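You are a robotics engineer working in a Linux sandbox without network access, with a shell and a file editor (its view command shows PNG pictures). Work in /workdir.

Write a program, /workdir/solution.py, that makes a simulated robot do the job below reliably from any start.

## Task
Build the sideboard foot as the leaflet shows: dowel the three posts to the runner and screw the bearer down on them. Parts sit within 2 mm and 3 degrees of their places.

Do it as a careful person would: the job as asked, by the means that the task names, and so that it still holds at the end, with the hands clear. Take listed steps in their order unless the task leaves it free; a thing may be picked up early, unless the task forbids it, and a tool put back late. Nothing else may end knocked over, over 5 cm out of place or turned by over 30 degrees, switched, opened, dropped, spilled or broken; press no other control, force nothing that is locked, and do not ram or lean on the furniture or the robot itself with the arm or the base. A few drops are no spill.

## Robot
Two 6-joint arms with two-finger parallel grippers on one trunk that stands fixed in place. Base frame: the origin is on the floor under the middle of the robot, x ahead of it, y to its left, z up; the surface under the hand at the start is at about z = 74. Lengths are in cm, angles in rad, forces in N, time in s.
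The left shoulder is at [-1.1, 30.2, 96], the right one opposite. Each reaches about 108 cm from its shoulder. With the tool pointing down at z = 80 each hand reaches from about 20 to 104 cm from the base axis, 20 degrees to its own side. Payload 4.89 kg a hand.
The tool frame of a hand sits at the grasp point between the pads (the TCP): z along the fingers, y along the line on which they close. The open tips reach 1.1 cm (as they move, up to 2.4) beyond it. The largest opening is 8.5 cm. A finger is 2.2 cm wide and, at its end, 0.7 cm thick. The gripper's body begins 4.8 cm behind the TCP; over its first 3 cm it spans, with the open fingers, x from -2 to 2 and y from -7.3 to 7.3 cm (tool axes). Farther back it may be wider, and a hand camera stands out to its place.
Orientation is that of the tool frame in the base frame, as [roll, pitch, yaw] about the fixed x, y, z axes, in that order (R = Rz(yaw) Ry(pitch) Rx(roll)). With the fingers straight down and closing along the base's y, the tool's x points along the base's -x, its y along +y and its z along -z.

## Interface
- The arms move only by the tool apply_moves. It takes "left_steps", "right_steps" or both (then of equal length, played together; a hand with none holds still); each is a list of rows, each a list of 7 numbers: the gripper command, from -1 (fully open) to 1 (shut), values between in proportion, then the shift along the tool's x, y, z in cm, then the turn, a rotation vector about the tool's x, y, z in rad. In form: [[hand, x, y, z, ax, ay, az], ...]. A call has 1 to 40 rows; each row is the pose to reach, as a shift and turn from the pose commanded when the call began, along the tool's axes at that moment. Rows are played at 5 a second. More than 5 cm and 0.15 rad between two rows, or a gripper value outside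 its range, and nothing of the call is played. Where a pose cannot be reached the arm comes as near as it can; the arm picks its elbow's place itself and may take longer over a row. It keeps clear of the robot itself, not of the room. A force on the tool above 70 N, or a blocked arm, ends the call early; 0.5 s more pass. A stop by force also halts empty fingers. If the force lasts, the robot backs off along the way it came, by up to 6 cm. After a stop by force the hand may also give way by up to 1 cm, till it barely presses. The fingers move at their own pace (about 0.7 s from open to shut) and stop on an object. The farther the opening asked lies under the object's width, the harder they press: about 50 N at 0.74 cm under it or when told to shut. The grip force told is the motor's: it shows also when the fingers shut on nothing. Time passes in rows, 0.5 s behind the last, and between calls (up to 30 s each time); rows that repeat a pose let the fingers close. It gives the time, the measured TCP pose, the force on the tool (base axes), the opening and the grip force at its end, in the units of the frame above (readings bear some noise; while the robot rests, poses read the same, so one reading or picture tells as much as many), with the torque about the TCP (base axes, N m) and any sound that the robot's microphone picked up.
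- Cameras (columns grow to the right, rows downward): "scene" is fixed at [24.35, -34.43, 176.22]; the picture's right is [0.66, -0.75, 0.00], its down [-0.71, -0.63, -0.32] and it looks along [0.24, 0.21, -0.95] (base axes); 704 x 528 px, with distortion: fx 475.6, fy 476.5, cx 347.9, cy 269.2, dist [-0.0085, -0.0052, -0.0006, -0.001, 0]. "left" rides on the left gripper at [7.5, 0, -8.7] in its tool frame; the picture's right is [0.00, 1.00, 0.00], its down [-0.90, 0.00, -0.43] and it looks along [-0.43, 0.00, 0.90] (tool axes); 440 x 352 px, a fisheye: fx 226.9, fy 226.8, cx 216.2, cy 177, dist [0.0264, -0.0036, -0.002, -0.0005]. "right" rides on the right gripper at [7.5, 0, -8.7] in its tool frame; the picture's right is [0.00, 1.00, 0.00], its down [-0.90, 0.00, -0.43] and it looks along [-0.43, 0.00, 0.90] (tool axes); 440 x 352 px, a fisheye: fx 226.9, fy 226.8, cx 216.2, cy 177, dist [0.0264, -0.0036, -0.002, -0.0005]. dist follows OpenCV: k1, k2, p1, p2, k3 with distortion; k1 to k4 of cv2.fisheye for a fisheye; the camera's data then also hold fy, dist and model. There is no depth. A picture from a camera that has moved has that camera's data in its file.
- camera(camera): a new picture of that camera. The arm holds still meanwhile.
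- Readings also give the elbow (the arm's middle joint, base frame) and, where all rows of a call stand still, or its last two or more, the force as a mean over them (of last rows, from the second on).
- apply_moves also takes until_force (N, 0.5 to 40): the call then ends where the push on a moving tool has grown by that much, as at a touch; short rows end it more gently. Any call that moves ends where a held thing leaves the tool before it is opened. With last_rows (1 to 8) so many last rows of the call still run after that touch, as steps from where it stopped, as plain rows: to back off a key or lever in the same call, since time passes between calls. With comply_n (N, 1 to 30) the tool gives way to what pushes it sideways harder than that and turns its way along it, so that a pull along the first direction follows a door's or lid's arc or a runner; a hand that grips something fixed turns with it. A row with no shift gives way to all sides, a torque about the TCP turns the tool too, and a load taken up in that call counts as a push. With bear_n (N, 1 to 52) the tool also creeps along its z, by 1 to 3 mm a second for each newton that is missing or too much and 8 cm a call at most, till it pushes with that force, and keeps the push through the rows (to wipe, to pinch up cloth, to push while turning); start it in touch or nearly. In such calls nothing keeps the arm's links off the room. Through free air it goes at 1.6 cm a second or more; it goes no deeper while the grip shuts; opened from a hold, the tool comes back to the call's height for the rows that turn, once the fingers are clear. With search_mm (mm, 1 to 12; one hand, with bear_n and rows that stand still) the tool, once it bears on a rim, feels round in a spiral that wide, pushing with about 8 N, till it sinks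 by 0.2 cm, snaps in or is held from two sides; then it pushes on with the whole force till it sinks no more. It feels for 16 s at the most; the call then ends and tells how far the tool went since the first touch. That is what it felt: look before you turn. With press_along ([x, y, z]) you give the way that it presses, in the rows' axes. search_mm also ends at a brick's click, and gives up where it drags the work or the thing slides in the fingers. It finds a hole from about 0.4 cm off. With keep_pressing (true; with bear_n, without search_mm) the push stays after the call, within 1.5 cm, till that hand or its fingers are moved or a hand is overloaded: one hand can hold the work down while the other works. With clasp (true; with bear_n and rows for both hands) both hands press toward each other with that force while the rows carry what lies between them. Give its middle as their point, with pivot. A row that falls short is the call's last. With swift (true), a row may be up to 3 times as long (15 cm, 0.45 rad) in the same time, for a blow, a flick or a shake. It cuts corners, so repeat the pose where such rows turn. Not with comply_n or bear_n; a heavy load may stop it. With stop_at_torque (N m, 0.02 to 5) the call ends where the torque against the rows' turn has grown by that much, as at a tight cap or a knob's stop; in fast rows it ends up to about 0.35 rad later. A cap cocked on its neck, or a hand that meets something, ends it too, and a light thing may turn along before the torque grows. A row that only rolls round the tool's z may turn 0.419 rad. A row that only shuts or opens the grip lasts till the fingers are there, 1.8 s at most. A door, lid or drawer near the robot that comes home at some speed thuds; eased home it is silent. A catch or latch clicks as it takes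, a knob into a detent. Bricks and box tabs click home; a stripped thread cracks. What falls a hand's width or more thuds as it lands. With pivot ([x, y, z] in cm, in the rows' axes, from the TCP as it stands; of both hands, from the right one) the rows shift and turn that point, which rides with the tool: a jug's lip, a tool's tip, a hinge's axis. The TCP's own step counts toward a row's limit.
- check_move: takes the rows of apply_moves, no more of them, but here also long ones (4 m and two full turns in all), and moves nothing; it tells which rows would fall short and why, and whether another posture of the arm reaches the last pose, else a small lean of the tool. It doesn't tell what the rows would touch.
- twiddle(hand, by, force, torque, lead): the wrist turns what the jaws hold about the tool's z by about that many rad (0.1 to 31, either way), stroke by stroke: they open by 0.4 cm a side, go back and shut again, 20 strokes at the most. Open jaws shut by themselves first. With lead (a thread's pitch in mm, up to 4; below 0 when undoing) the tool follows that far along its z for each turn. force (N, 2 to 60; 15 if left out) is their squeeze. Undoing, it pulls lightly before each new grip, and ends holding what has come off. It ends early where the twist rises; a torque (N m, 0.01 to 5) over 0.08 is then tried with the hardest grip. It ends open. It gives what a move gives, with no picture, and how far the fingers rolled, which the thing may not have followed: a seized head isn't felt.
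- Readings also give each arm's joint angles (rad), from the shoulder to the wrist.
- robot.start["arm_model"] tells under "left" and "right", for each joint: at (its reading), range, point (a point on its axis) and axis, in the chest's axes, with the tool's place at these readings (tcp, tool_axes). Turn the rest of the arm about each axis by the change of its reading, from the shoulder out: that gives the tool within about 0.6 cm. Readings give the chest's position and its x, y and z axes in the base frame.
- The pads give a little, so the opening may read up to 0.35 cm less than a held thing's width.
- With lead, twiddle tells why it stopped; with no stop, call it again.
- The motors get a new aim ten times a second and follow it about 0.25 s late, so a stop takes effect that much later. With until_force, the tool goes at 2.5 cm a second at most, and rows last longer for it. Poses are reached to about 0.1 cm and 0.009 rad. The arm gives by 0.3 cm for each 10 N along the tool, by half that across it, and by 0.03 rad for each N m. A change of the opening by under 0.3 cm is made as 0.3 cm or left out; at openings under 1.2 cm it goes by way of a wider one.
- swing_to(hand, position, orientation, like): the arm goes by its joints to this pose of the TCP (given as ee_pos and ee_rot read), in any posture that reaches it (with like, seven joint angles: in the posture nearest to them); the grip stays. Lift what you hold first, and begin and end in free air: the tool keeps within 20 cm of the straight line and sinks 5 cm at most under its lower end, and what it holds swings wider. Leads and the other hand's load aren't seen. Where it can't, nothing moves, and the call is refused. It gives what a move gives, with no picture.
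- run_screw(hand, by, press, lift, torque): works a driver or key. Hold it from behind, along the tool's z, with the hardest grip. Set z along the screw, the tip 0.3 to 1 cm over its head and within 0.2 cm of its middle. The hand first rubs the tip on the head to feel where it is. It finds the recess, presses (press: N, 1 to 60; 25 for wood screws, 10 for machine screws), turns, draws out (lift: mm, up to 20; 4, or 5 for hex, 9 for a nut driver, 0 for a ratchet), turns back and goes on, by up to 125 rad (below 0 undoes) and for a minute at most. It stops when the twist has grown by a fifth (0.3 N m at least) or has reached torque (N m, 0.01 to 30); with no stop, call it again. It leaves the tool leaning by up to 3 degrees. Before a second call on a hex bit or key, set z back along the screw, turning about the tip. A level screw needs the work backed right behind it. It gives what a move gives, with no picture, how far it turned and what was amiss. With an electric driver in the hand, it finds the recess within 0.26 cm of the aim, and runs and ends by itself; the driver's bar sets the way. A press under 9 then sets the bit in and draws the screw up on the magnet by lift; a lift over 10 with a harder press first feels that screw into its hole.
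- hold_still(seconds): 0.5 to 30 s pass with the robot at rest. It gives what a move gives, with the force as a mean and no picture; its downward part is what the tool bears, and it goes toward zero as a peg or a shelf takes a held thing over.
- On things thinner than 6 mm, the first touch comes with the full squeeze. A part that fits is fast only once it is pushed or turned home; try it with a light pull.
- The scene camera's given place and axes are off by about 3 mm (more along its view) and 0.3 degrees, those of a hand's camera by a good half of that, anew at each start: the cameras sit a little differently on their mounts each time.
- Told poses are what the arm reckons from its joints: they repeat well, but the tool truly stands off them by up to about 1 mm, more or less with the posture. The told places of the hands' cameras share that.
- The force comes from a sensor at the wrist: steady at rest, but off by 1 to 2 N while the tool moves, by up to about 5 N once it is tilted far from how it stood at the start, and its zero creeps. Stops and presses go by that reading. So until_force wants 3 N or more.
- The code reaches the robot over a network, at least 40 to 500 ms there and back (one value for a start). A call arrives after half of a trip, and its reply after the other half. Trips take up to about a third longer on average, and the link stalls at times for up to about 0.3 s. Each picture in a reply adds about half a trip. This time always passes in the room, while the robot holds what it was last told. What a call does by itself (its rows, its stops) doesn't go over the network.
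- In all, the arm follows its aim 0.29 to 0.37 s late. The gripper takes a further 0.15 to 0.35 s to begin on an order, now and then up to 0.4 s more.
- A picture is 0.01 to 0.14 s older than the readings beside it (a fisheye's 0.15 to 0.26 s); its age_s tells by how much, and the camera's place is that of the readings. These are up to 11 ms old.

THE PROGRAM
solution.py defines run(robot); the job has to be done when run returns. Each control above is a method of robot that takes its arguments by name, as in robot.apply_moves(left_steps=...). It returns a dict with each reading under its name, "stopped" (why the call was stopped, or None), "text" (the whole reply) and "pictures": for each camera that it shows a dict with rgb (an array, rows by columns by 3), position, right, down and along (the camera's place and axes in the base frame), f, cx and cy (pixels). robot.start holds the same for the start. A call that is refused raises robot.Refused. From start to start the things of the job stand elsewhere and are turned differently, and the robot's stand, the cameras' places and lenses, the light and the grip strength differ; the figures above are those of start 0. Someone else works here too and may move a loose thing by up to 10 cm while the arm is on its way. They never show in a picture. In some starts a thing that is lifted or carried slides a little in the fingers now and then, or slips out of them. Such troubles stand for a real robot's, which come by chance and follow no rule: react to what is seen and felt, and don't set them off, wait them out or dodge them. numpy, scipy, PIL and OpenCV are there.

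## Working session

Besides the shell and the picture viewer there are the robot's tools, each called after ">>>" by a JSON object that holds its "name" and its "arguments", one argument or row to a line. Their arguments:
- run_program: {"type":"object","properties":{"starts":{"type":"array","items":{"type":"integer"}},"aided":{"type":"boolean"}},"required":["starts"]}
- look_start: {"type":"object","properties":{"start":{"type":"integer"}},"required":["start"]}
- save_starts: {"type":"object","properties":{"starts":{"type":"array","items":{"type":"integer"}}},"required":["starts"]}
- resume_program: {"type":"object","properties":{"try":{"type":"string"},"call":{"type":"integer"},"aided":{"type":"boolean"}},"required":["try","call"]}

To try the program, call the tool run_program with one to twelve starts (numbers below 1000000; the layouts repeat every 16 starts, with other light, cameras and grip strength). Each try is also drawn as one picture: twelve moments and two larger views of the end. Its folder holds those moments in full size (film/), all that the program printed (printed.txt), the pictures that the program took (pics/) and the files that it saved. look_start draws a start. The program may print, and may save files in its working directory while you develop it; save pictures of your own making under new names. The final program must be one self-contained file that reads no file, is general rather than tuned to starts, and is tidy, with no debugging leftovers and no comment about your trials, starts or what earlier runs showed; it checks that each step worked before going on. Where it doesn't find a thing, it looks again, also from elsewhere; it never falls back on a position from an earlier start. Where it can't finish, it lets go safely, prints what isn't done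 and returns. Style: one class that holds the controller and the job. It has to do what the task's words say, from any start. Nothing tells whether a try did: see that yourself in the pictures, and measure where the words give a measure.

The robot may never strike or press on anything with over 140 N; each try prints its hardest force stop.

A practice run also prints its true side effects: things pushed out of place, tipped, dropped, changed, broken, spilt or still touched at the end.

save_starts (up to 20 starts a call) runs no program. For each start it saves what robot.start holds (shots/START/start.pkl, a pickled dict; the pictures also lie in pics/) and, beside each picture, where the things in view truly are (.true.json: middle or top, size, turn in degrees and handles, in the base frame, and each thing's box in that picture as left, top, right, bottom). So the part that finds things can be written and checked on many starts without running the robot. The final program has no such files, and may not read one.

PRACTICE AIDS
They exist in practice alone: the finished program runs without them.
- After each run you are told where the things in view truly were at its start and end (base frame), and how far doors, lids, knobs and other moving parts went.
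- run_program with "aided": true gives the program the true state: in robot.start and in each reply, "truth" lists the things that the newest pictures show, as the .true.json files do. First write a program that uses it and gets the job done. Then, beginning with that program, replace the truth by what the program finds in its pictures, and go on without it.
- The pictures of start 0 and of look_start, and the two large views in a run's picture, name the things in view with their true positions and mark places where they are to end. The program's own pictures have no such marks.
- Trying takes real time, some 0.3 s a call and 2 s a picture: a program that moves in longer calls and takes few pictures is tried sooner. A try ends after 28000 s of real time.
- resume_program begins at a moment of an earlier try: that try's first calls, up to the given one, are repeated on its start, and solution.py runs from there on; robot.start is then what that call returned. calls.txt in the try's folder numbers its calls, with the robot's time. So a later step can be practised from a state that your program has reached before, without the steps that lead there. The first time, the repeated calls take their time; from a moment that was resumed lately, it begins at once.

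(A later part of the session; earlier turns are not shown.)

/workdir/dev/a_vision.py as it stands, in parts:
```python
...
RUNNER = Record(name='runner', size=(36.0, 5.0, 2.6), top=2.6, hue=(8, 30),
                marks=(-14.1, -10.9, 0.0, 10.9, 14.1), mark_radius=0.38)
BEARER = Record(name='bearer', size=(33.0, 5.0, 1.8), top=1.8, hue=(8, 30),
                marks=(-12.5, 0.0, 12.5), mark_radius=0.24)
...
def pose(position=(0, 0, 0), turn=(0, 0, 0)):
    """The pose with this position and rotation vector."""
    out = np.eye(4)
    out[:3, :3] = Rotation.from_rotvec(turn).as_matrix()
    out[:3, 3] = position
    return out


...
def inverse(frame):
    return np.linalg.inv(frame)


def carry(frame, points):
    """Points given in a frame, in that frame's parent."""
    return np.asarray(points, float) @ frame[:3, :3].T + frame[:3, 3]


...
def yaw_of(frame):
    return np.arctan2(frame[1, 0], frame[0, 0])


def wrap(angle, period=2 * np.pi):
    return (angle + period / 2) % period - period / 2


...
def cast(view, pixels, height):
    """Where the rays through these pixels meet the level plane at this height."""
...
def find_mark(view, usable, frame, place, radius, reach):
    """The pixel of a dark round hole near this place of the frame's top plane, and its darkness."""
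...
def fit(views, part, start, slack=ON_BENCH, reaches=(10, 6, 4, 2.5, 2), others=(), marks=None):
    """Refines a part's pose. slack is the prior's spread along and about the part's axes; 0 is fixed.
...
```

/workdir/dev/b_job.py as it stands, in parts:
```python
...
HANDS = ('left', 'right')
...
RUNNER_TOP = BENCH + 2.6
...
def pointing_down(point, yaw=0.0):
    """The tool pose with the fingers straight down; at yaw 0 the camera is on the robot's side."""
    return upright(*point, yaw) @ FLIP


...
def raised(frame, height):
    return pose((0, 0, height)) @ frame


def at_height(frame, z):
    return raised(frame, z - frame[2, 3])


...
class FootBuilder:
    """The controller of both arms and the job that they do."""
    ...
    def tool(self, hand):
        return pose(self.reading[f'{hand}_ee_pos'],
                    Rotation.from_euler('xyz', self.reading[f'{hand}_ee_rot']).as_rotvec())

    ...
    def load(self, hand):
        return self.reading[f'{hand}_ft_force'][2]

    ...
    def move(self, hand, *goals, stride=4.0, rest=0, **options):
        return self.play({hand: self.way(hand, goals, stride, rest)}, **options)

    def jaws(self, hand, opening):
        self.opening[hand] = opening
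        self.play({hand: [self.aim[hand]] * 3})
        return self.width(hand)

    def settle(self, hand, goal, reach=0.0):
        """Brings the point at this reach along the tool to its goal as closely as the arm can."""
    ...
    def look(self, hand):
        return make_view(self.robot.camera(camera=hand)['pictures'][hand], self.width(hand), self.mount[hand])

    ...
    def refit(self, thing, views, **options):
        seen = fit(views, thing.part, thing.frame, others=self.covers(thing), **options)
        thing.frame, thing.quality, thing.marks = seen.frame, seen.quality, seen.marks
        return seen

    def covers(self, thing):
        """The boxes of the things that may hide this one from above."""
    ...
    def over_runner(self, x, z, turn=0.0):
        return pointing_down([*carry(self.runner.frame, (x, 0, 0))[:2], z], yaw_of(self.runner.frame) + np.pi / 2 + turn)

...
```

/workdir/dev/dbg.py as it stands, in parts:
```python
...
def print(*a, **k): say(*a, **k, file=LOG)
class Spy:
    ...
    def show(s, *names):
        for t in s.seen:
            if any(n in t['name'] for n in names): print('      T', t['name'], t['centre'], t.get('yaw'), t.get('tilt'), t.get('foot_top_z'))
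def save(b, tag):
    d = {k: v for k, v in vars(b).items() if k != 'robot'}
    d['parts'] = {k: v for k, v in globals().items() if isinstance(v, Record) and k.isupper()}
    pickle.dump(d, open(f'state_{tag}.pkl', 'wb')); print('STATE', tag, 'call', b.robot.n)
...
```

```bash
cd /workdir && cat dev/dbg.py dev/e9.py dev/show.py dev/tlib.py
```

```text
import pickle, json, time, inspect
np.set_printoptions(precision=2, suppress=True, linewidth=200)
LOG = open('log.txt', 'a', buffering=1); say = print
def print(*a, **k): say(*a, **k, file=LOG)
class Spy:
    def __init__(s, robot): s.r = robot; s.n = 0; s.start = robot.start; s.Refused = robot.Refused; s.truth = {}; s.quiet = False
    def __getattr__(s, name):
        f = getattr(s.r, name)
        def call(**kw):
            res = f(**kw); s.n += 1
            who = '<'.join(fr.function for fr in inspect.stack()[1:7] if fr.function not in ('play', 'move', 'run', 'call', '<listcomp>', '<module>', 'look', 'main', '_run_code', '_run_module_code', 'run_path', '_run_module_as_main', '<genexpr>', '<lambda>'))
            if name == 'camera':
                d = dict(res['pictures'][kw['camera']]); d['who'] = who; d['truth'] = res.get('truth'); d['width'] = s.last[kw['camera'] + '_width'] if kw['camera'] != 'scene' else 0
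                pickle.dump(d, open(f'v{s.n:03d}.pkl', 'wb')); s.seen = res.get('truth') or []
                print(f'#{s.n} pic {kw["camera"][0]} {who}')
            elif 'left_ee_pos' in res:
                s.last = res
                hs = [h for h in HANDS if h + '_steps' in kw or kw.get('hand') == h] or HANDS
                for h in hs:
                    print(f"#{s.n} t{res['t']:.0f} {h[0]} {who[:40]}", np.array(res[h + '_ee_pos']), 'F', np.array(res[h + '_ft_force']), 'w', res[h + '_width'], 'g', round(res[h + '_grip_force']), (res['stopped'] or '')[:150].replace('the force on the tool changed by as much as was asked; the commanded pose now lies on the row\'s line, as far along as the tool got', 'TOUCH'))
                for l in res['text'].split('\n'):
                    if not l.startswith(('t:', 'left_', 'right_', 'chest', 'stopped in', 'stops so far', 'truth', 'left joints allow', 'right joints allow')) and l.strip(): print('      |', l[:400])
            return res
        return call
    def show(s, *names):
        for t in s.seen:
            if any(n in t['name'] for n in names): print('      T', t['name'], t['centre'], t.get('yaw'), t.get('tilt'), t.get('foot_top_z'))
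def save(b, tag):
    d = {k: v for k, v in vars(b).items() if k != 'robot'}
    d['parts'] = {k: v for k, v in globals().items() if isinstance(v, Record) and k.isupper()}
    pickle.dump(d, open(f'state_{tag}.pkl', 'wb')); print('STATE', tag, 'call', b.robot.n)
def load(b, path, n=0):
    d = pickle.load(open(path, 'rb')); old = d.pop('parts'); vars(b).update(d); b.reading = {**b.reading, **b.robot.start}; b.robot.last = b.reading; b.robot.n = n
    for t in b.things + [h for h in b.held.values() if h]:
        for k, v in old.items():
            if t.part is v and k in globals(): t.part = globals()[k]
def run(robot):
    r = Spy(robot); b = FootBuilder(r); load(b, '/workdir/runs/009_start5/state_e.pkl', 323)
    b.aim = {h: b.tool(h) for h in HANDS}; R = 'right'; reach = 18.97
    def screw(**kw):
        b.reading = r.run_screw(hand=R, **kw); b.aim[R] = b.tool(R); print(b.reading['right_ee_rot'], b.reading['right_ft_torque'], 'left', b.reading['left_ee_pos'], b.reading['left_ee_rot'], b.reading['left_ft_force'], b.reading['left_ft_torque'], b.reading['left_width'])
    def side():
        T = b.over_runner(0, 86) @ pose((6, 0, 0)) @ pose(turn=(0, -0.6, 0))
        b.move('left', T, rest=2); v = b.look('left'); r.show('foot', 'screw')
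        ru = fit([v], RUNNER, b.runner.frame, reaches=(3, 3, 2, 2), others=b.covers(b.runner), marks=()); print('runner', ru.quality, ru.frame[:2, 3], np.degrees(yaw_of(ru.frame)))
        for p in b.posts:
            s = fit([v], p.part, p.frame, (.3, .3, 0, 0, 0, .3), reaches=(3, 3, 2, 2), others=[(BEARER.size, b.bearer.frame)], marks=())
            print(p.part.name, s.quality, s.sought, np.degrees(wrap(yaw_of(s.frame) - yaw_of(ru.frame), np.pi)))
    def grip(pitch, back=0):
        z = RUNNER_TOP + 0.35 + 1.1 * np.cos(pitch)
        depth = min(1.5, ((82.6 - z) * np.cos(pitch) - 2.25) / np.sin(pitch) - 2.5)
        return b.over_runner(0, z) @ pose((-depth, 0, 0)) @ pose(turn=(0, pitch - np.pi / 2, 0)) @ pose((0, 0, -2.2 - back))
    b.move(R, at_height(b.aim[R], 108)); b.move(R, pointing_down([40, -38, 108]))
    b.opening['left'] = 6.5
    b.move('left', b.over_runner(0, 100) @ pose((6, 0, 0))); side()
    ph = np.radians(38)
    b.move('left', grip(ph, 5), rest=2); b.look('left'); b.move('left', grip(ph), stride=.5, until_force=6); b.settle('left', grip(ph), 1.0); b.look('left'); b.jaws('left', 0); b.look('left'); b.robot.camera(camera='scene')
    print(b.reading['left_ee_rot'], b.reading['left_ft_torque'])
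    for slot, x in zip(b.screw_slots, (12.5, -12.5, 0)):
        def above(): return pointing_down([*carry(b.stand.frame, (*slot, 0))[:2], 78.75 + reach + .5])
        b.move(R, at_height(b.aim[R], 108)); b.move(R, at_height(above(), 108)); b.move(R, raised(above(), 3) @ pose((-4, 0, 0)), rest=2)
        b.refit(b.stand, [b.look(R)], reaches=(4, 3, 2)); print('stand', b.stand.quality)
        b.move(R, above(), stride=2, rest=1); b.settle(R, above(), reach)
        screw(by=6, press=5, lift=20)
        b.move(R, raised(b.aim[R], 3), stride=.5)
        b.move(R, at_height(b.aim[R], 110), stride=2); b.move(R, pointing_down([*carry(b.bearer.frame, (x, 0, 0))[:2], 110]) @ pose((-5, 0, 0)), rest=2)
        v = b.look(R); px, dark = find_mark(v, v.usable, b.bearer.frame, np.array([x, 0, .8]), .24, 1.5); p = cast(v, px, 84.3); print(p, dark, carry(inverse(b.bearer.frame), p))
        over = pointing_down([*p[:2], 84.4 + reach + 4.1 + .5])
        b.move(R, over, stride=2, rest=1); b.settle(R, over, reach + 4); save(b, f'x{x}')
        screw(by=125, press=35, lift=15); b.look('left'); r.show('screw', 'foot')
    b.move(R, at_height(b.aim[R], 108)); b.move(R, pointing_down([40, -38, 108]))
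    b.jaws('left', 6.5); b.move('left', grip(ph, 5), stride=1); side()
    save(b, 'f')
import sys,cv2,numpy as np,pickle,glob
run=glob.glob(f'/workdir/runs/{sys.argv[1]}*')[0]; cols=int(sys.argv[2]); sc=float(sys.argv[3]); crop=[int(c) for c in sys.argv[4].split(',')] if ',' in sys.argv[4] else None
ims=[]
for n in sys.argv[5 if crop else 4:]:
    im=pickle.load(open(f'{run}/v{int(n):03d}.pkl','rb'))['rgb'][...,::-1]
    if im.shape[0]!=352: im=cv2.resize(im,(440,352))
    if crop: im=im[crop[1]:crop[3],crop[0]:crop[2]]
    im=cv2.resize(im,None,fx=sc,fy=sc,interpolation=cv2.INTER_CUBIC); cv2.putText(im,n,(4,14),0,0.5,(0,255,255),1); ims.append(im)
while len(ims)%cols: ims.append(ims[0]*0)
cv2.imwrite('/workdir/pics/a.png',np.vstack([np.hstack(ims[i:i+cols]) for i in range(0,len(ims),cols)]))
import sys,pickle,json,glob,time,os
exec(open('/workdir/dev/a_vision.py').read())
np.set_printoptions(precision=3,suppress=True,linewidth=170)
def V(f,w=8.5,err=np.eye(4)): return make_view(pickle.load(open(f,'rb')),w,err)
def draw(view,items,sc=2):
    im=np.clip(view.rgb,0,255).astype(np.uint8)[...,::-1].copy(); im[view.usable==0]=im[view.usable==0]//2+np.array([60,0,60],np.uint8)
    im=cv2.resize(im,None,fx=sc,fy=sc,interpolation=cv2.INTER_CUBIC)
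    for part,frame in items:
        p,_,_=box_edges(part.size,carry(inverse(frame),view.frame[:3,3]))
        for q in (project(view,carry(frame,p))+.5)*sc-.5: cv2.circle(im,tuple(np.round(q).astype(int)),1,(0,255,0),-1)
    return im
def sheet(ims,cols,out='/workdir/pics/a.png'):
    ims=list(ims)
    while len(ims)%cols: ims.append(ims[0]*0)
    cv2.imwrite(out,np.vstack([np.hstack(ims[i:i+cols]) for i in range(0,len(ims),cols)]))
DIRS=sorted(glob.glob('/workdir/runs/00[45]_start*'),key=lambda d:int(d.split('start')[1]))
def truths(d):
    T={}
    for f in glob.glob(d+'/*.truth'):
        for t in json.load(open(f)): T[(t['name'],round(t['centre'][0]),round(t['centre'][1]))]=t
    return list(T.values())
def RV(run,n,err=np.eye(4)):
    d=pickle.load(open(glob.glob(f'/workdir/runs/{run}*')[0]+f'/v{n:03d}.pkl','rb')); v=make_view(d,d['width'],err); v.truth=d['truth']; v.who=d['who']; return v
```

```bash
cd /workdir && cat runs/017_start5/log.txt | cut -c1-260; ls runs/017_start5 runs/017_start5/film; python3 dev/show.py 017 2 1.6 330 332 334 349
```

```text
#324 t520 r  [ 42.05 -25.04 108.02] F [ 0.7  0.2 -3.2] w 4.19 g 46 
#325 t522 r  [ 39.84 -37.96 108.01] F [ 0.6  0.2 -3.2] w 4.19 g 46 
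#326 t525 l  [43.62 -5.53 99.91] F [ 0.1  0.6 -1.7] w 6.53 g 0 
#327 t527 l side [43.66 -5.43 85.95] F [-0.5  2.1 -3.4] w 6.53 g 0 
#328 pic l side
      T foot runner [49.6, -6.0, 75.3] -95.0 180 [74.0, 76.6]
      T foot bearer [49.6, -6.0, 83.5] -94.0 180 [82.6, 84.4]
      T electric cross screwdriver [39.8, -38.0, 104.3] 180.0 0 [97.6, 111.0]
      T electric cross screwdriver shaft [39.9, -38.1, 93.9] None None None
      T cross screwdriver [50.4, -44.4, 84.1] -114.0 1 [74.6, 93.6]
      T screw stand [35.7, -36.4, 75.9] -85.0 0 [74.0, 77.9]
      T foot leaflet [84.1, -22.3, 87.3] -97.0 0 [74.0, 100.5]
runner 1.0 [49.68 -6.03] -94.38172636559297
narrow post 1.0 46 -2.264431214857309
wide post 0.9594594594594594 74 -0.14979004690142622
wide post 0.9868421052631579 76 -0.41682977359876344
#329 t529 l  [43.95 -5.51 82.21] F [-0.8  2.7 -5.4] w 6.53 g 0 
#330 pic l 
#331 t532 l  [47.93 -5.85 79.08] F [-1.4  3.2 -5.1] w 6.53 g 0 
#332 pic l 
#333 t534 l jaws [47.92 -5.85 79.08] F [-1.7  3.1 -5.3] w 3.99 g 46 
#334 pic l 
#335 pic s 
[3.137, 0.906, 3.056] [-0.29, -0.75, -0.35]
#336 t536 r  [ 39.89 -37.96 108.  ] F [ 0.7  0.4 -3.2] w 4.19 g 46 
#337 t537 r  [ 36.88 -31.72 108.04] F [ 0.5  0.  -3.5] w 4.19 g 46 
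#338 t538 r  [ 40.87 -31.68 101.2 ] F [ 0.5 -0.3 -1.8] w 4.19 g 46 
#339 pic r 
stand 1.0
#340 t540 r  [ 36.87 -31.65  98.24] F [ 0.5 -0.5 -2.6] w 4.19 g 46 
#341 t541 r settle [ 36.77 -31.71  98.25] F [ 0.9  0.  -2.6] w 4.19 g 45 
#342 t588 r screw [ 36.92 -31.76  99.7 ] F [ 1.  -0.7 -3.7] w 4.19 g 45 
      | turned: 0.0
[-3.136, 0.0, 1.986] [0.08, 0.16, 0.0] left [47.91, -5.85, 79.11] [3.136, 0.909, 3.06] [-0.7, 3.3, -4.9] [-0.3, -0.71, -0.38] 3.99
#343 t590 r  [ 36.91 -31.77 102.7 ] F [ 0.2 -0.5 -3.8] w 4.19 g 46 
#344 t591 r  [ 36.89 -31.8  109.97] F [ 0.8 -0.2 -3.7] w 4.19 g 45 
#345 t594 r  [ 53.67 -18.45 109.91] F [-0.4  0.4 -2.8] w 4.19 g 45 
#346 pic r 
[ 48.61 -18.37  84.3 ] 0.32771939039230347 [12.44 -0.14  0.8 ]
#347 t596 r  [ 48.53 -18.42 107.97] F [ 0.7  0.4 -2.8] w 4.19 g 45 
STATE x12.5 call 347
#348 t673 r screw [ 48.42 -18.63 105.92] F [ 0.4 -0.3 -3.1] w 4.19 g 45 the bit has found no recess
      | turned: 0.0
      | stopped: the bit has found no recess
[3.14, 0.002, 3.14] [0.06, 0.07, -0.01] left [47.91, -5.85, 79.12] [3.136, 0.908, 3.058] [-0.5, 2.5, -3.9] [-0.15, -0.64, -0.43] 3.99
#349 pic l 
      T foot runner [49.2, -6.0, 75.3] -94.0 180 [74.0, 76.6]
      T foot bearer [49.6, -6.1, 83.5] -95.0 180 [82.6, 84.4]
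      T wood screw [34.3, -38.0, 76.6] -86.0 0 [74.5, 78.8]
      T electric cross screwdriver [48.4, -18.6, 102.2] 180.0 0 [95.5, 108.9]
      T electric cross screwdriver shaft [48.4, -18.7, 91.8] None None None
      T cross screwdriver [50.4, -44.4, 84.1] -114.0 1 [74.6, 93.6]
      T screw stand [35.7, -36.4, 75.9] -85.0 0 [74.0, 77.9]
      T foot leaflet [84.1, -22.3, 87.3] -97.0 0 [74.0, 100.5]
#350 t674 r  [ 48.4  -18.62 107.96] F [ 0.6  0.1 -2.7] w 4.19 g 46 
#351 t676 r  [ 34.26 -37.91 107.96] F [ 1.6  0.5 -3. ] w 4.19 g 45 
#352 t678 r  [ 38.27 -37.98 101.18] F [-0.4 -0.1 -1.7] w 4.19 g 46 
#353 pic r 
stand 0.824
#354 t679 r  [ 34.3  -38.02  98.24] F [ 0.6  0.2 -2.4] w 4.19 g 46 
#355 t721 r screw [ 34.34 -38.1   99.7 ] F [ 0.9 -0.1 -3. ] w 4.19 g 46 
      | turned: 0.0
[3.142, 0.002, 1.991] [0.02, 0.14, -0.04] left [47.91, -5.85, 79.12] [3.137, 0.909, 3.062] [-2.8, 4.4, -3.6] [-0.32, -0.59, -0.41] 3.99
#356 t723 r  [ 34.32 -38.1  102.76] F [ 0.5  0.9 -3.1] w 4.19 g 46 
#357 t724 r  [ 34.28 -38.1  110.04] F [ 0.8  0.  -2.9] w 4.19 g 46 
#358 t728 r  [ 55.6    6.52 110.06] F [ 0.8 -1.  -3.2] w 4.19 g 45 
#359 pic r 
[50.8   6.45 84.3 ] 0.3386422097682953 [-12.48   0.24   0.8 ]
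#360 t730 r  [ 50.82   6.45 108.  ] F [ 1.2 -0.2 -2.7] w 4.19 g 46 
STATE x-12.5 call 360
#361 t805 r screw [ 50.48   6.14 105.88] F [ 0.4 -0.4 -2.6] w 4.19 g 46 the bit has found no recess
      | turned: 0.0
      | stopped: the bit has found no recess
[3.136, 0.003, -3.14] [0.07, 0.07, -0.01] left [47.9, -5.84, 79.14] [3.14, 0.909, 3.061] [0.6, 2.8, -2.3] [-0.3, -0.63, -0.43] 3.99
#362 pic l 
      T foot runner [49.0, -5.9, 75.3] -95.0 180 [74.0, 76.6]
      T foot bearer [49.6, -6.1, 83.5] -95.0 180 [82.6, 84.4]
      T wood screw [35.6, -37.0, 78.2] -128.0 87 [77.6, 78.7]
      T wood screw [37.6, -40.8, 76.6] -85.0 0 [74.5, 78.8]
      T electric cross screwdriver [50.5, 6.1, 102.2] -180.0 0 [95.5, 108.9]
      T electric cross screwdriver shaft [50.5, 6.2, 91.8] None None None
      T screw stand [35.7, -36.4, 75.9] -85.0 0 [74.0, 77.9]
      T foot leaflet [84.1, -22.3, 87.3] -97.0 0 [74.0, 100.5]
      T cross screwdriver [50.4, -44.4, 84.1] -114.0 1 [74.6, 93.6]
#363 t806 r  [ 50.46   6.12 107.99] F [ 0.3 -0.3 -3.3] w 4.19 g 46 
#364 t809 r  [ 37.6  -40.69 107.95] F [ 0.3  0.2 -3.2] w 4.19 g 46 
#365 t811 r  [ 41.58 -40.77 101.19] F [ 0.8  0.  -2.6] w 4.19 g 45 
#366 pic r 
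stand 1.0
#367 t813 r  [ 37.59 -40.76  98.21] F [ 1.2  0.  -2.8] w 4.19 g 46 
#368 t854 r screw [ 37.67 -40.9   99.73] F [ 1.2  0.2 -3.2] w 4.19 g 45 
      | turned: 0.0
[3.141, -0.002, 1.993] [-0.05, 0.21, -0.03] left [47.9, -5.86, 79.11] [3.138, 0.909, 3.06] [0.6, 3.3, -4.8] [-0.34, -0.72, -0.5] 3.99
#369 t856 r  [ 37.65 -40.9  102.74] F [ 1.1  0.4 -4.1] w 4.19 g 45 
#370 t858 r  [ 37.57 -40.91 109.98] F [ 0.4  0.  -2.7] w 4.19 g 46 
#371 t861 r  [ 54.63  -5.9  110.01] F [ 0.  -0.1 -1.9] w 4.19 g 46 
#372 pic r 
[49.54 -6.05 84.3 ] 0.3446945548057556 [ 0.08 -0.11  0.8 ]
#373 t863 r  [ 49.51  -6.   107.93] F [ 1.6  0.2 -2.6] w 4.19 g 46 
#374 t864 r settle [ 49.59  -5.96 107.93] F [ 1.7 -0.3 -3. ] w 4.19 g 46 
STATE x0 call 374
#375 t937 r screw [ 49.29  -6.27 105.9 ] F [ 0.1 -0.2 -2. ] w 4.19 g 46 the bit has found no recess
      | turned: 0.0
      | stopped: the bit has found no recess
[3.14, 0.005, -3.14] [0.03, 0.02, 0.0] left [47.91, -5.86, 79.09] [3.141, 0.911, 3.065] [0.4, 3.1, -5.5] [-0.47, -0.76, -0.37] 3.99
#376 pic l 
      T foot runner [48.8, -5.9, 75.3] -95.0 180 [74.0, 76.6]
      T foot bearer [49.5, -6.1, 83.5] -94.0 180 [82.6, 84.4]
      T wood screw [40.0, -39.0, 74.3] -168.0 87 [73.7, 74.9]
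      T wood screw [35.6, -37.0, 78.2] -128.0 87 [77.6, 78.7]
      T electric cross screwdriver [49.3, -6.3, 102.2] 180.0 0 [95.5, 108.9]
      T electric cross screwdriver shaft [49.3, -6.3, 91.8] None None None
      T screw stand [35.7, -36.4, 75.9] -85.0 0 [74.0, 77.9]
      T foot leaflet [84.1, -22.3, 87.3] -97.0 0 [74.0, 100.5]
      T cross screwdriver [50.4, -44.4, 84.1] -114.0 1 [74.6, 93.6]
#377 t938 r  [ 49.29  -6.27 107.96] F [ 0.8  0.  -2.5] w 4.19 g 46 
#378 t941 r  [ 39.94 -37.96 107.92] F [-0.1  0.5 -1.6] w 4.19 g 46 
#379 t943 l jaws [47.9  -5.86 79.09] F [ 0.   3.5 -5.7] w 6.53 g 0 
#380 t945 l  [44.01 -5.47 82.12] F [ 0.3  2.9 -5.9] w 6.53 g 0 
#381 t947 l side [43.69 -5.48 85.9 ] F [-0.3  2.7 -4.7] w 6.53 g 0 
#382 pic l side
      T foot runner [48.8, -5.9, 75.3] -94.0 180 [74.0, 76.6]
      T foot bearer [49.5, -6.1, 83.5] -94.0 180 [82.6, 84.4]
      T wood screw [40.0, -39.0, 74.3] -168.0 87 [73.7, 74.9]
      T wood screw [35.6, -37.0, 78.2] -128.0 87 [77.6, 78.7]
      T electric cross screwdriver [40.0, -38.1, 104.3] 180.0 0 [97.5, 111.0]
      T electric cross screwdriver shaft [39.9, -38.1, 93.9] None None None
      T cross screwdriver [50.4, -44.4, 84.1] -114.0 1 [74.6, 93.6]
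      T screw stand [35.7, -36.4, 75.9] -85.0 0 [74.0, 77.9]
      T foot leaflet [84.1, -22.3, 87.3] -97.0 0 [74.0, 100.5]
runner 0.46987951807228917 [49.76 -6.06] -94.60248782945422
narrow post 1.0 49 0.8612693459604996
wide post 0.18421052631578946 76 2.2353182240926963
wide post 0.30666666666666664 75 -5.107917295568102
STATE f call 382
runs/017_start5:
calls.txt
film
film.png
log.txt
pics
printed.txt
solution.py
state_f.pkl
state_x-12.5.pkl
state_x0.pkl
state_x12.5.pkl
v328.pkl
v330.pkl
v332.pkl
v334.pkl
v335.pkl
v339.pkl
v346.pkl
v349.pkl
v353.pkl
v359.pkl
v362.pkl
v366.pkl
v372.pkl
v376.pkl
v382.pkl

runs/017_start5/film:
00_519s.png
01_535s.png
02_535s.png
03_588s.png
04_673s.png
05_721s.png
06_721s.png
07_805s.png
08_854s.png
09_937s.png
10_937s.png
11_947s.png
```

View /workdir/start0/pics/000_scene.png

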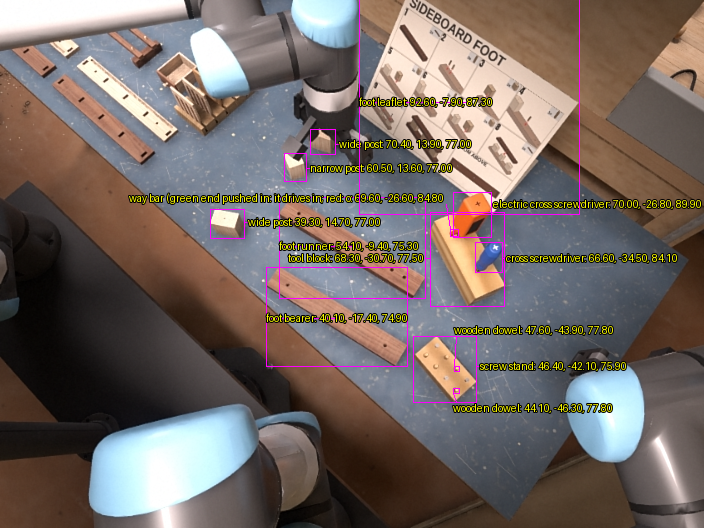

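View /workdir/pics/a.png

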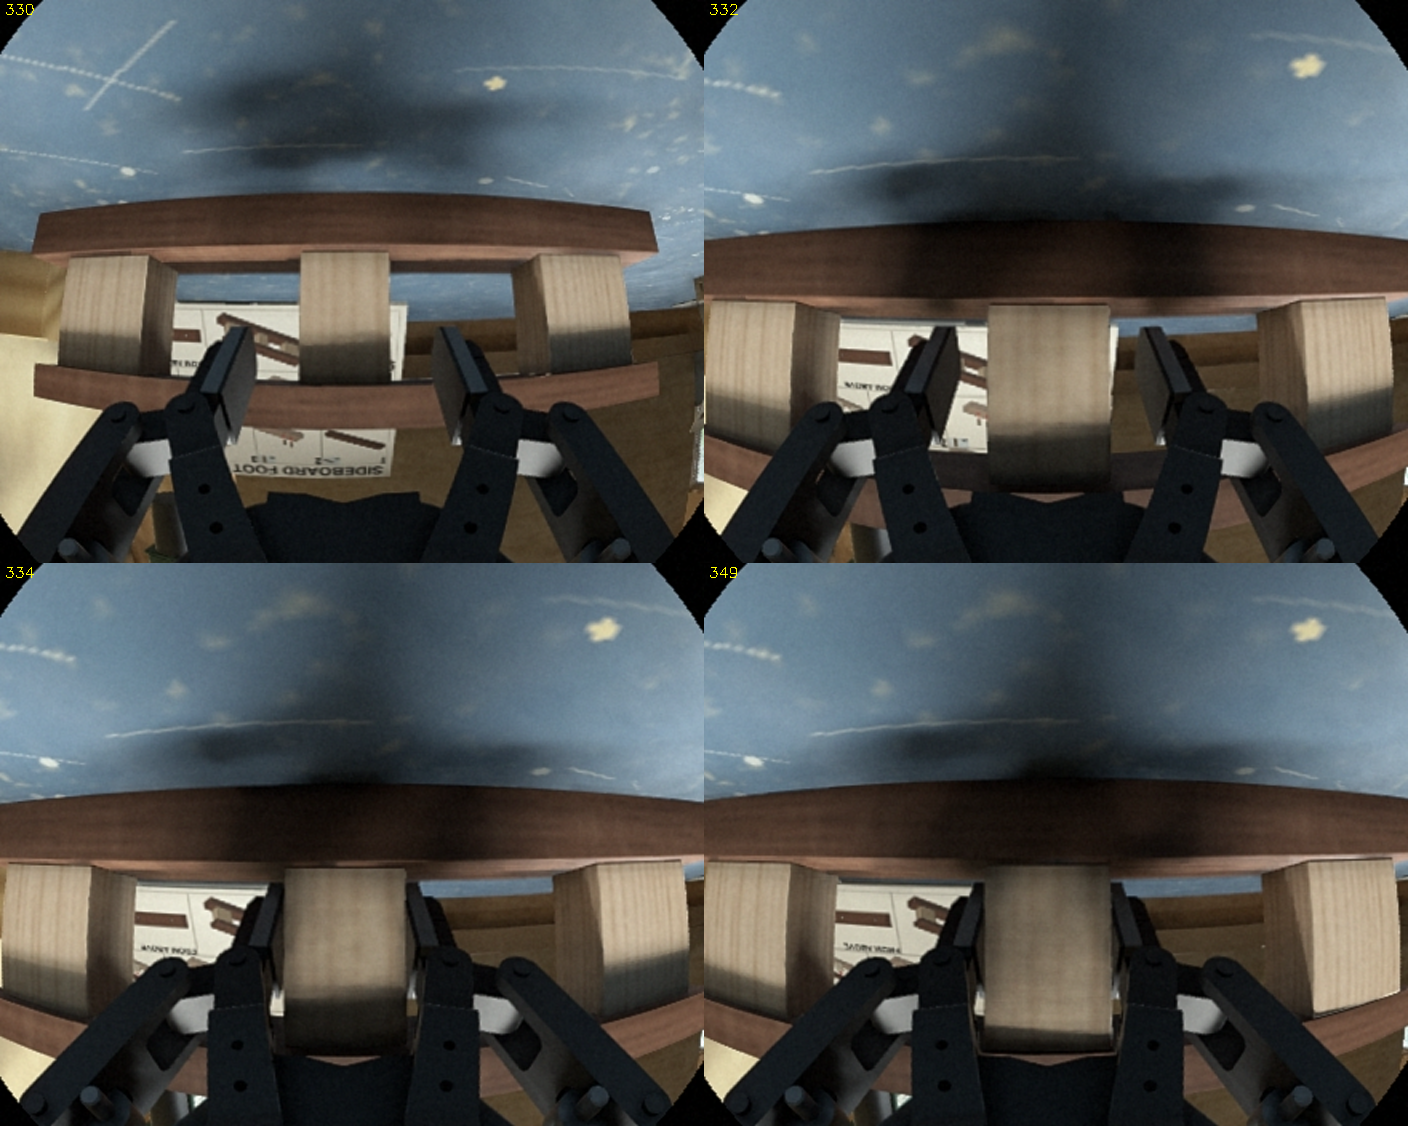

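View /workdir/runs/017_start5/film.png

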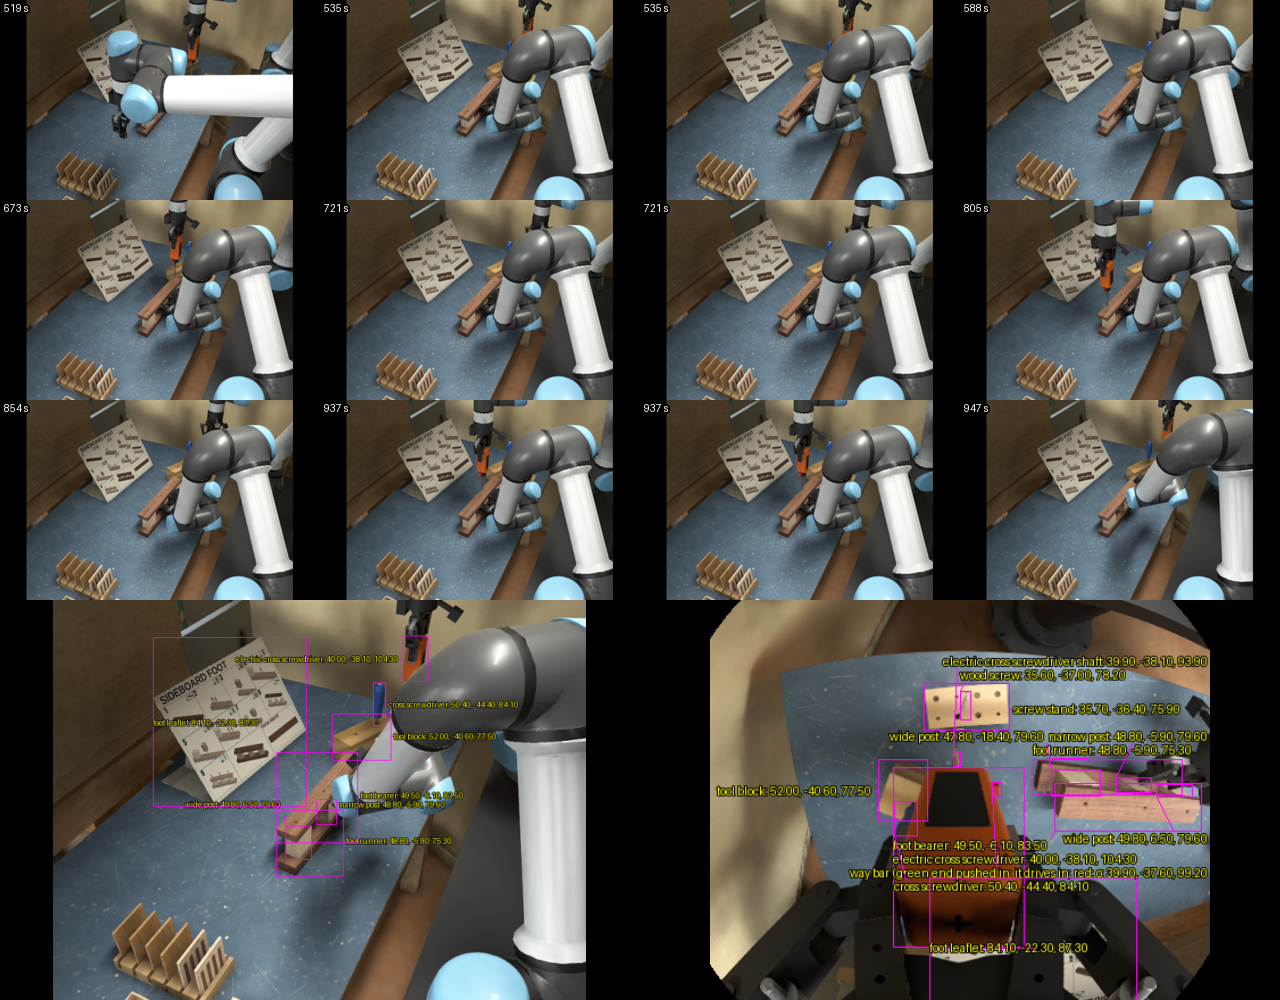

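```bash
cd /workdir && cat > dev/e10.py <<'EOF'
def run(robot):
    r = Spy(robot); b = FootBuilder(r); load(b, '/workdir/runs/009_start5/state_e.pkl', 323)
    b.aim = {h: b.tool(h) for h in HANDS}; R = 'right'; reach = 18.97
    def screw(**kw):
        b.reading = r.run_screw(hand=R, **kw); b.aim[R] = b.tool(R); print(b.reading['right_ee_rot'], b.reading['right_ft_torque'], 'left', b.reading['left_ee_pos'], b.reading['left_ee_rot'], b.reading['left_ft_force'], b.reading['left_ft_torque'], b.reading['left_width'])
    def side():
        T = b.over_runner(0, 86) @ pose((6, 0, 0)) @ pose(turn=(0, -0.6, 0))
        b.move('left', T, rest=2); v = b.look('left'); r.show('foot r', 'foot b')
        ru = fit([v], RUNNER, b.runner.frame, reaches=(6, 4, 3, 2, 2), others=b.covers(b.runner), marks=()); print('runner', ru.quality, ru.frame[:2, 3], np.degrees(yaw_of(ru.frame)))
        for p in b.posts:
            s = fit([v], p.part, ru.frame @ inverse(b.runner.frame) @ p.frame, (.3, .3, 0, 0, 0, .3), reaches=(3, 3, 2, 2), others=[(BEARER.size, b.bearer.frame)], marks=())
            print(p.part.name, s.quality, s.sought, np.degrees(wrap(yaw_of(s.frame) - yaw_of(ru.frame), np.pi)), carry(inverse(ru.frame), s.frame[:3, 3]))
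        return ru
    def grip(pitch, back=0):
        z = RUNNER_TOP + 0.35 + 1.1 * np.cos(pitch)
        depth = min(1.5, ((82.6 - z) * np.cos(pitch) - 2.25) / np.sin(pitch) - 2.5)
        return b.over_runner(0, z) @ pose((-depth, 0, 0)) @ pose(turn=(0, pitch - np.pi / 2, 0)) @ pose((0, 0, -2.2 - back))
    b.move(R, at_height(b.aim[R], 108)); b.move(R, pointing_down([40, -38, 108]))
    b.opening['left'] = 6.5
    b.move('left', b.over_runner(0, 100) @ pose((6, 0, 0))); side()
    ph = np.radians(38)
    b.move('left', grip(ph, 5), rest=2)
    for slot, x in zip(b.screw_slots, (12.5, -12.5, 0)):
        def above(): return pointing_down([*carry(b.stand.frame, (*slot, 0))[:2], 78.75 + reach + .5])
        b.move(R, at_height(b.aim[R], 108)); b.move(R, at_height(above(), 108)); b.move(R, raised(above(), 3) @ pose((-4, 0, 0)), rest=2)
        b.refit(b.stand, [b.look(R)], reaches=(4, 3, 2)); print('stand', b.stand.quality)
        b.move(R, above(), stride=2, rest=1); b.settle(R, above(), reach)
        screw(by=6, press=5, lift=20)
        b.move(R, raised(b.aim[R], 3), stride=.5)
        b.move(R, at_height(b.aim[R], 110), stride=2)
        if x == 0:
            ru = side(); d = ru.frame @ inverse(b.runner.frame)
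            for t in [b.runner, b.bearer, *b.posts]: t.frame = d @ t.frame
            b.move('left', grip(ph, 5), rest=2)
            b.move(R, pointing_down([*carry(b.bearer.frame, (x, 0, 0))[:2], 110]) @ pose((-5, 0, 0)), rest=2); save(b, 'm')
            b.move('left', grip(ph, 0.3), stride=.5, until_force=6); b.settle('left', grip(ph, 0.3), 1.0); b.look('left'); b.jaws('left', 3.6); b.look('left')
        b.move(R, pointing_down([*carry(b.bearer.frame, (x, 0, 0))[:2], 110]) @ pose((-5, 0, 0)), rest=2)
        v = b.look(R); px, dark = find_mark(v, v.usable, b.bearer.frame, np.array([x, 0, .8]), .24, 1.5); p = cast(v, px, 84.3); print(p, dark, carry(inverse(b.bearer.frame), p))
        over = pointing_down([*p[:2], 84.4 + reach + 4.1 + .5])
        b.move(R, over, stride=2, rest=1); b.settle(R, over, reach + 4)
        screw(by=125, press=35, lift=15); b.look('left'); r.show('wood screw', 'foot r', 'foot b')
    b.move(R, at_height(b.aim[R], 108)); b.move(R, pointing_down([40, -38, 108]))
    b.jaws('left', 6.5); b.move('left', grip(ph, 5), stride=1); side()
    save(b, 'f')
EOF
cat dev/a_vision.py dev/b_job.py dev/dbg.py dev/e10.py > solution.py
```

```text
(no output)
```

>>> {"name": "resume_program", "arguments": {
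  "try": "009_start5",
  "call": 323,
  "aided": true
}}

```text
start 5: the program ran to its end; ended at 879 s after 62 calls; force stops 0; side effects: foot drivers power is still touched; picture: runs/018_start5/film.png
truly, at the start (base frame, cm): foot runner middle [49.8, -6.0, 75.3], turned -94.0 degrees; wide post middle [42.8, 24.5, 77.0], turned 179.0 degrees; narrow post middle [56.9, 23.7, 77.0], turned -178.0 degrees; wide post middle [67.6, 11.7, 77.0], turned 158.0 degrees; foot bearer middle [37.3, -2.6, 74.9], turned -79.0 degrees; wooden dowel middle [33.8, -32.1, 77.8], turned -85.0 degrees; wooden dowel middle [34.1, -35.1, 77.8], turned -85.0 degrees; wood screw middle [34.4, -38.1, 76.6], turned -85.0 degrees; wooden dowel middle [34.6, -41.1, 77.8], turned -85.0 degrees; wood screw middle [36.9, -31.9, 76.6], turned -85.0 degrees; wooden dowel middle [37.1, -34.9, 77.8], turned -85.0 degrees; wooden dowel middle [37.3, -37.8, 77.8], turned -85.0 degrees; wood screw middle [37.6, -40.8, 76.6], turned -85.0 degrees; cross screwdriver middle [50.3, -44.4, 84.1], turned -114.0 degrees; electric cross screwdriver middle [53.7, -36.7, 89.9], turned -114.0 degrees; way bar (green end pushed in: it drives in; red: o middle [53.3, -36.5, 84.8], slid to 0.5 (shut -0.5, open 0.5)
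truly, at the end (base frame, cm): foot runner middle [49.6, -6.1, 75.3], turned -94.0 degrees; wide post middle [50.5, 6.4, 79.6], turned -93.0 degrees; narrow post middle [49.6, -6.1, 79.6], turned 123.0 degrees; wide post middle [48.6, -18.6, 79.6], turned -82.0 degrees; foot bearer middle [49.6, -6.1, 83.5], turned -94.0 degrees; electric cross screwdriver middle [40.1, -38.1, 104.3], turned -180.0 degrees; way bar (green end pushed in: it drives in; red: o middle [40.0, -37.6, 99.3], slid to 0.5 (shut -0.5, open 0.5); electric cross screwdriver shaft middle [40.0, -38.1, 93.9], turned to -16052.5 degrees (shut 0.0, open 360.0); cross screwdriver middle [50.4, -44.4, 84.1], turned -114.0 degrees; screw stand middle [35.7, -36.1, 75.9], turned -87.0 degrees; tool block middle [52.0, -40.6, 77.5], turned -114.0 degrees; foot leaflet middle [84.1, -22.3, 87.3], turned -97.0 degrees
truly, parts that move: way bar (green end pushed in: it drives in; red: o slides from -5 (shut) to 5 (open) mm: 5 at the start, 5 to 5 on the way, 5 at the end; electric cross screwdriver shaft turns from 0 (shut) to 360 (open) degrees: -0 at the start, -16052.5 to -0 on the way, -16052.5 at the end
```

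```bash
cd /workdir && grep -v "^#.* r  \[" runs/018_start5/log.txt | cut -c1-220
```

```text
#326 t525 l  [43.65 -5.49 99.91] F [ 0.1  0.6 -1.6] w 6.53 g 0 
#327 t527 l side [43.69 -5.5  85.93] F [-0.5  2.1 -3.4] w 6.53 g 0 
#328 pic l side
      T foot runner [49.6, -6.0, 75.3] -95.0 180 [74.0, 76.6]
      T foot bearer [49.6, -6.0, 83.5] -94.0 180 [82.6, 84.4]
runner 1.0 [49.66 -6.04] -94.40069744822154
narrow post 1.0 46 -2.407590134432113 [-0.02  0.15  4.3 ]
wide post 0.972972972972973 74 -0.010281066378497877 [-12.63   0.13   4.3 ]
wide post 0.9736842105263158 76 -0.36881736656991293 [12.61  0.18  4.3 ]
#329 t529 l  [44.03 -5.5  82.18] F [-0.9  2.6 -5.4] w 6.53 g 0 
#333 pic r 
stand 1.0
#335 t629 r screw [ 37.51 -32.01  97.64] F [ 0.2 -0.1 -2.7] w 4.19 g 46 the bit has found no recess
      | turned: 0.0
      | stopped: the bit has found no recess
[-3.129, -0.023, 1.986] [0.01, 0.04, -0.02] left [44.01, -5.49, 82.19] [3.135, 0.906, 3.063] [-0.5, 3.0, -5.6] [-0.26, -0.68, -0.35] 6.53
#339 pic r 
[ 48.64 -18.4   84.3 ] 0.3615182638168335 [12.47 -0.11  0.8 ]
#341 t671 r screw [ 48.35 -18.63 103.22] F [ 0.7  0.5 -3.2] w 4.19 g 46 the twist has grown
      | heard: click
      | turned: 0.0
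      | stopped: the twist has grown
[3.129, 0.019, -3.117] [0.0, 0.17, 0.01] left [44.01, -5.49, 82.19] [3.135, 0.906, 3.063] [-0.9, 3.5, -5.0] [-0.31, -0.64, -0.4] 6.53
#342 pic l 
      T foot runner [49.6, -6.0, 75.3] -95.0 180 [74.0, 76.6]
      T foot bearer [49.6, -6.0, 83.5] -94.0 180 [82.6, 84.4]
#346 pic r 
stand 0.84251968503937
#348 t679 r settle [ 34.46 -37.58  98.27] F [ 0.1 -0.5 -2.6] w 4.19 g 46 
#349 t724 r screw [ 34.4  -37.64  99.75] F [ 0.1  0.1 -3. ] w 4.19 g 46 
      | turned: 0.0
[-3.14, 0.011, 1.993] [-0.02, 0.03, 0.0] left [44.01, -5.49, 82.19] [3.135, 0.906, 3.063] [-0.3, 3.3, -5.6] [-0.28, -0.65, -0.38] 6.53
#353 pic r 
[50.52  6.49 84.3 ] 0.25765055418014526 [-12.5   -0.03   0.8 ]
#355 t769 r screw [ 50.77   6.67 103.24] F [ 1.2 -0.2 -3.7] w 4.19 g 46 the twist has grown
      | heard: click
      | turned: 0.0
      | stopped: the twist has grown
[-3.135, 0.002, -3.121] [0.02, 0.18, 0.0] left [44.01, -5.48, 82.19] [3.135, 0.906, 3.063] [-0.6, 2.9, -5.7] [-0.24, -0.69, -0.34] 6.53
#356 pic l 
      T foot runner [49.6, -6.0, 75.3] -95.0 180 [74.0, 76.6]
      T foot bearer [49.6, -6.0, 83.5] -94.0 180 [82.6, 84.4]
      T wood screw [37.6, -40.6, 76.6] -87.0 0 [74.5, 78.8]
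#360 pic r 
stand 1.0
#362 t778 r settle [ 37.52 -40.39  98.32] F [ 1.3  0.1 -2.2] w 4.19 g 46 
#363 t819 r screw [ 37.5  -40.43  99.56] F [ 0.4  0.3 -3. ] w 4.19 g 46 
      | turned: 0.0
[3.14, 0.016, 1.988] [-0.05, 0.07, -0.02] left [44.01, -5.49, 82.19] [3.135, 0.906, 3.063] [-0.4, 3.6, -6.0] [-0.32, -0.7, -0.42] 6.53
#366 t825 l side [43.68 -5.49 85.94] F [ 0.2  2.8 -5.4] w 6.53 g 0 
#367 pic l side
      T foot runner [49.6, -6.0, 75.3] -95.0 180 [74.0, 76.6]
      T foot bearer [49.6, -6.0, 83.5] -94.0 180 [82.6, 84.4]
runner 1.0 [49.68 -6.04] -94.38488545550528
narrow post 1.0 46 -2.7323682920742245 [-0.02  0.15  4.3 ]
wide post 0.9594594594594594 74 0.060655554835745217 [-12.64   0.15   4.3 ]
wide post 0.9866666666666667 75 -0.5361968880158936 [12.58  0.14  4.3 ]
#368 t827 l  [44.05 -5.55 82.18] F [-0.4  3.3 -4.8] w 6.53 g 0 
STATE m call 369
#370 t833 l  [47.69 -5.79 79.3 ] F [-0.2  3.4 -5.8] w 6.53 g 0 
#371 t834 l settle [47.73 -5.88 79.3 ] F [-0.3  3.4 -5.8] w 6.53 g 0 
#372 pic l 
#373 t837 l jaws [47.64 -5.89 79.32] F [ 1.2  3.6 -5.8] w 3.99 g 22 
#374 pic l 
#376 pic r 
[49.6  -6.02 84.3 ] 0.3443394899368286 [ 0.01 -0.07  0.8 ]
#378 t870 r screw [ 49.33  -6.03 103.19] F [ 0.5  0.  -4.1] w 4.19 g 46 the twist has grown
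      | heard: click
      | turned: 0.0
      | stopped: the twist has grown
[3.14, 0.017, -3.115] [-0.05, 0.07, -0.01] left [47.63, -5.89, 79.32] [3.138, 0.909, 3.056] [-1.3, 3.5, -4.3] [-0.11, -0.67, -0.64] 3.99
#379 pic l 
      T foot runner [49.6, -6.1, 75.3] -95.0 180 [74.0, 76.6]
      T foot bearer [49.6, -6.1, 83.5] -94.0 180 [82.6, 84.4]
#382 t875 l jaws [47.64 -5.9  79.31] F [ 0.   3.6 -5.9] w 6.57 g 0 
#383 t877 l  [43.97 -5.52 82.16] F [-0.1  3.4 -5.4] w 6.57 g 0 
#384 t879 l side [43.67 -5.49 85.94] F [-0.5  2.5 -4.7] w 6.57 g 0 
#385 pic l side
      T foot runner [49.6, -6.1, 75.3] -94.0 180 [74.0, 76.6]
      T foot bearer [49.6, -6.1, 83.5] -94.0 180 [82.6, 84.4]
runner 1.0 [49.65 -6.15] -94.32614241975578
narrow post 1.0 46 -1.3076495690487362 [-0.02  0.16  4.3 ]
wide post 0.9594594594594594 74 -0.16528083632395557 [-12.65   0.16   4.3 ]
wide post 0.9459459459459459 74 -0.5749454063247037 [12.65  0.21  4.3 ]
STATE f call 385
```

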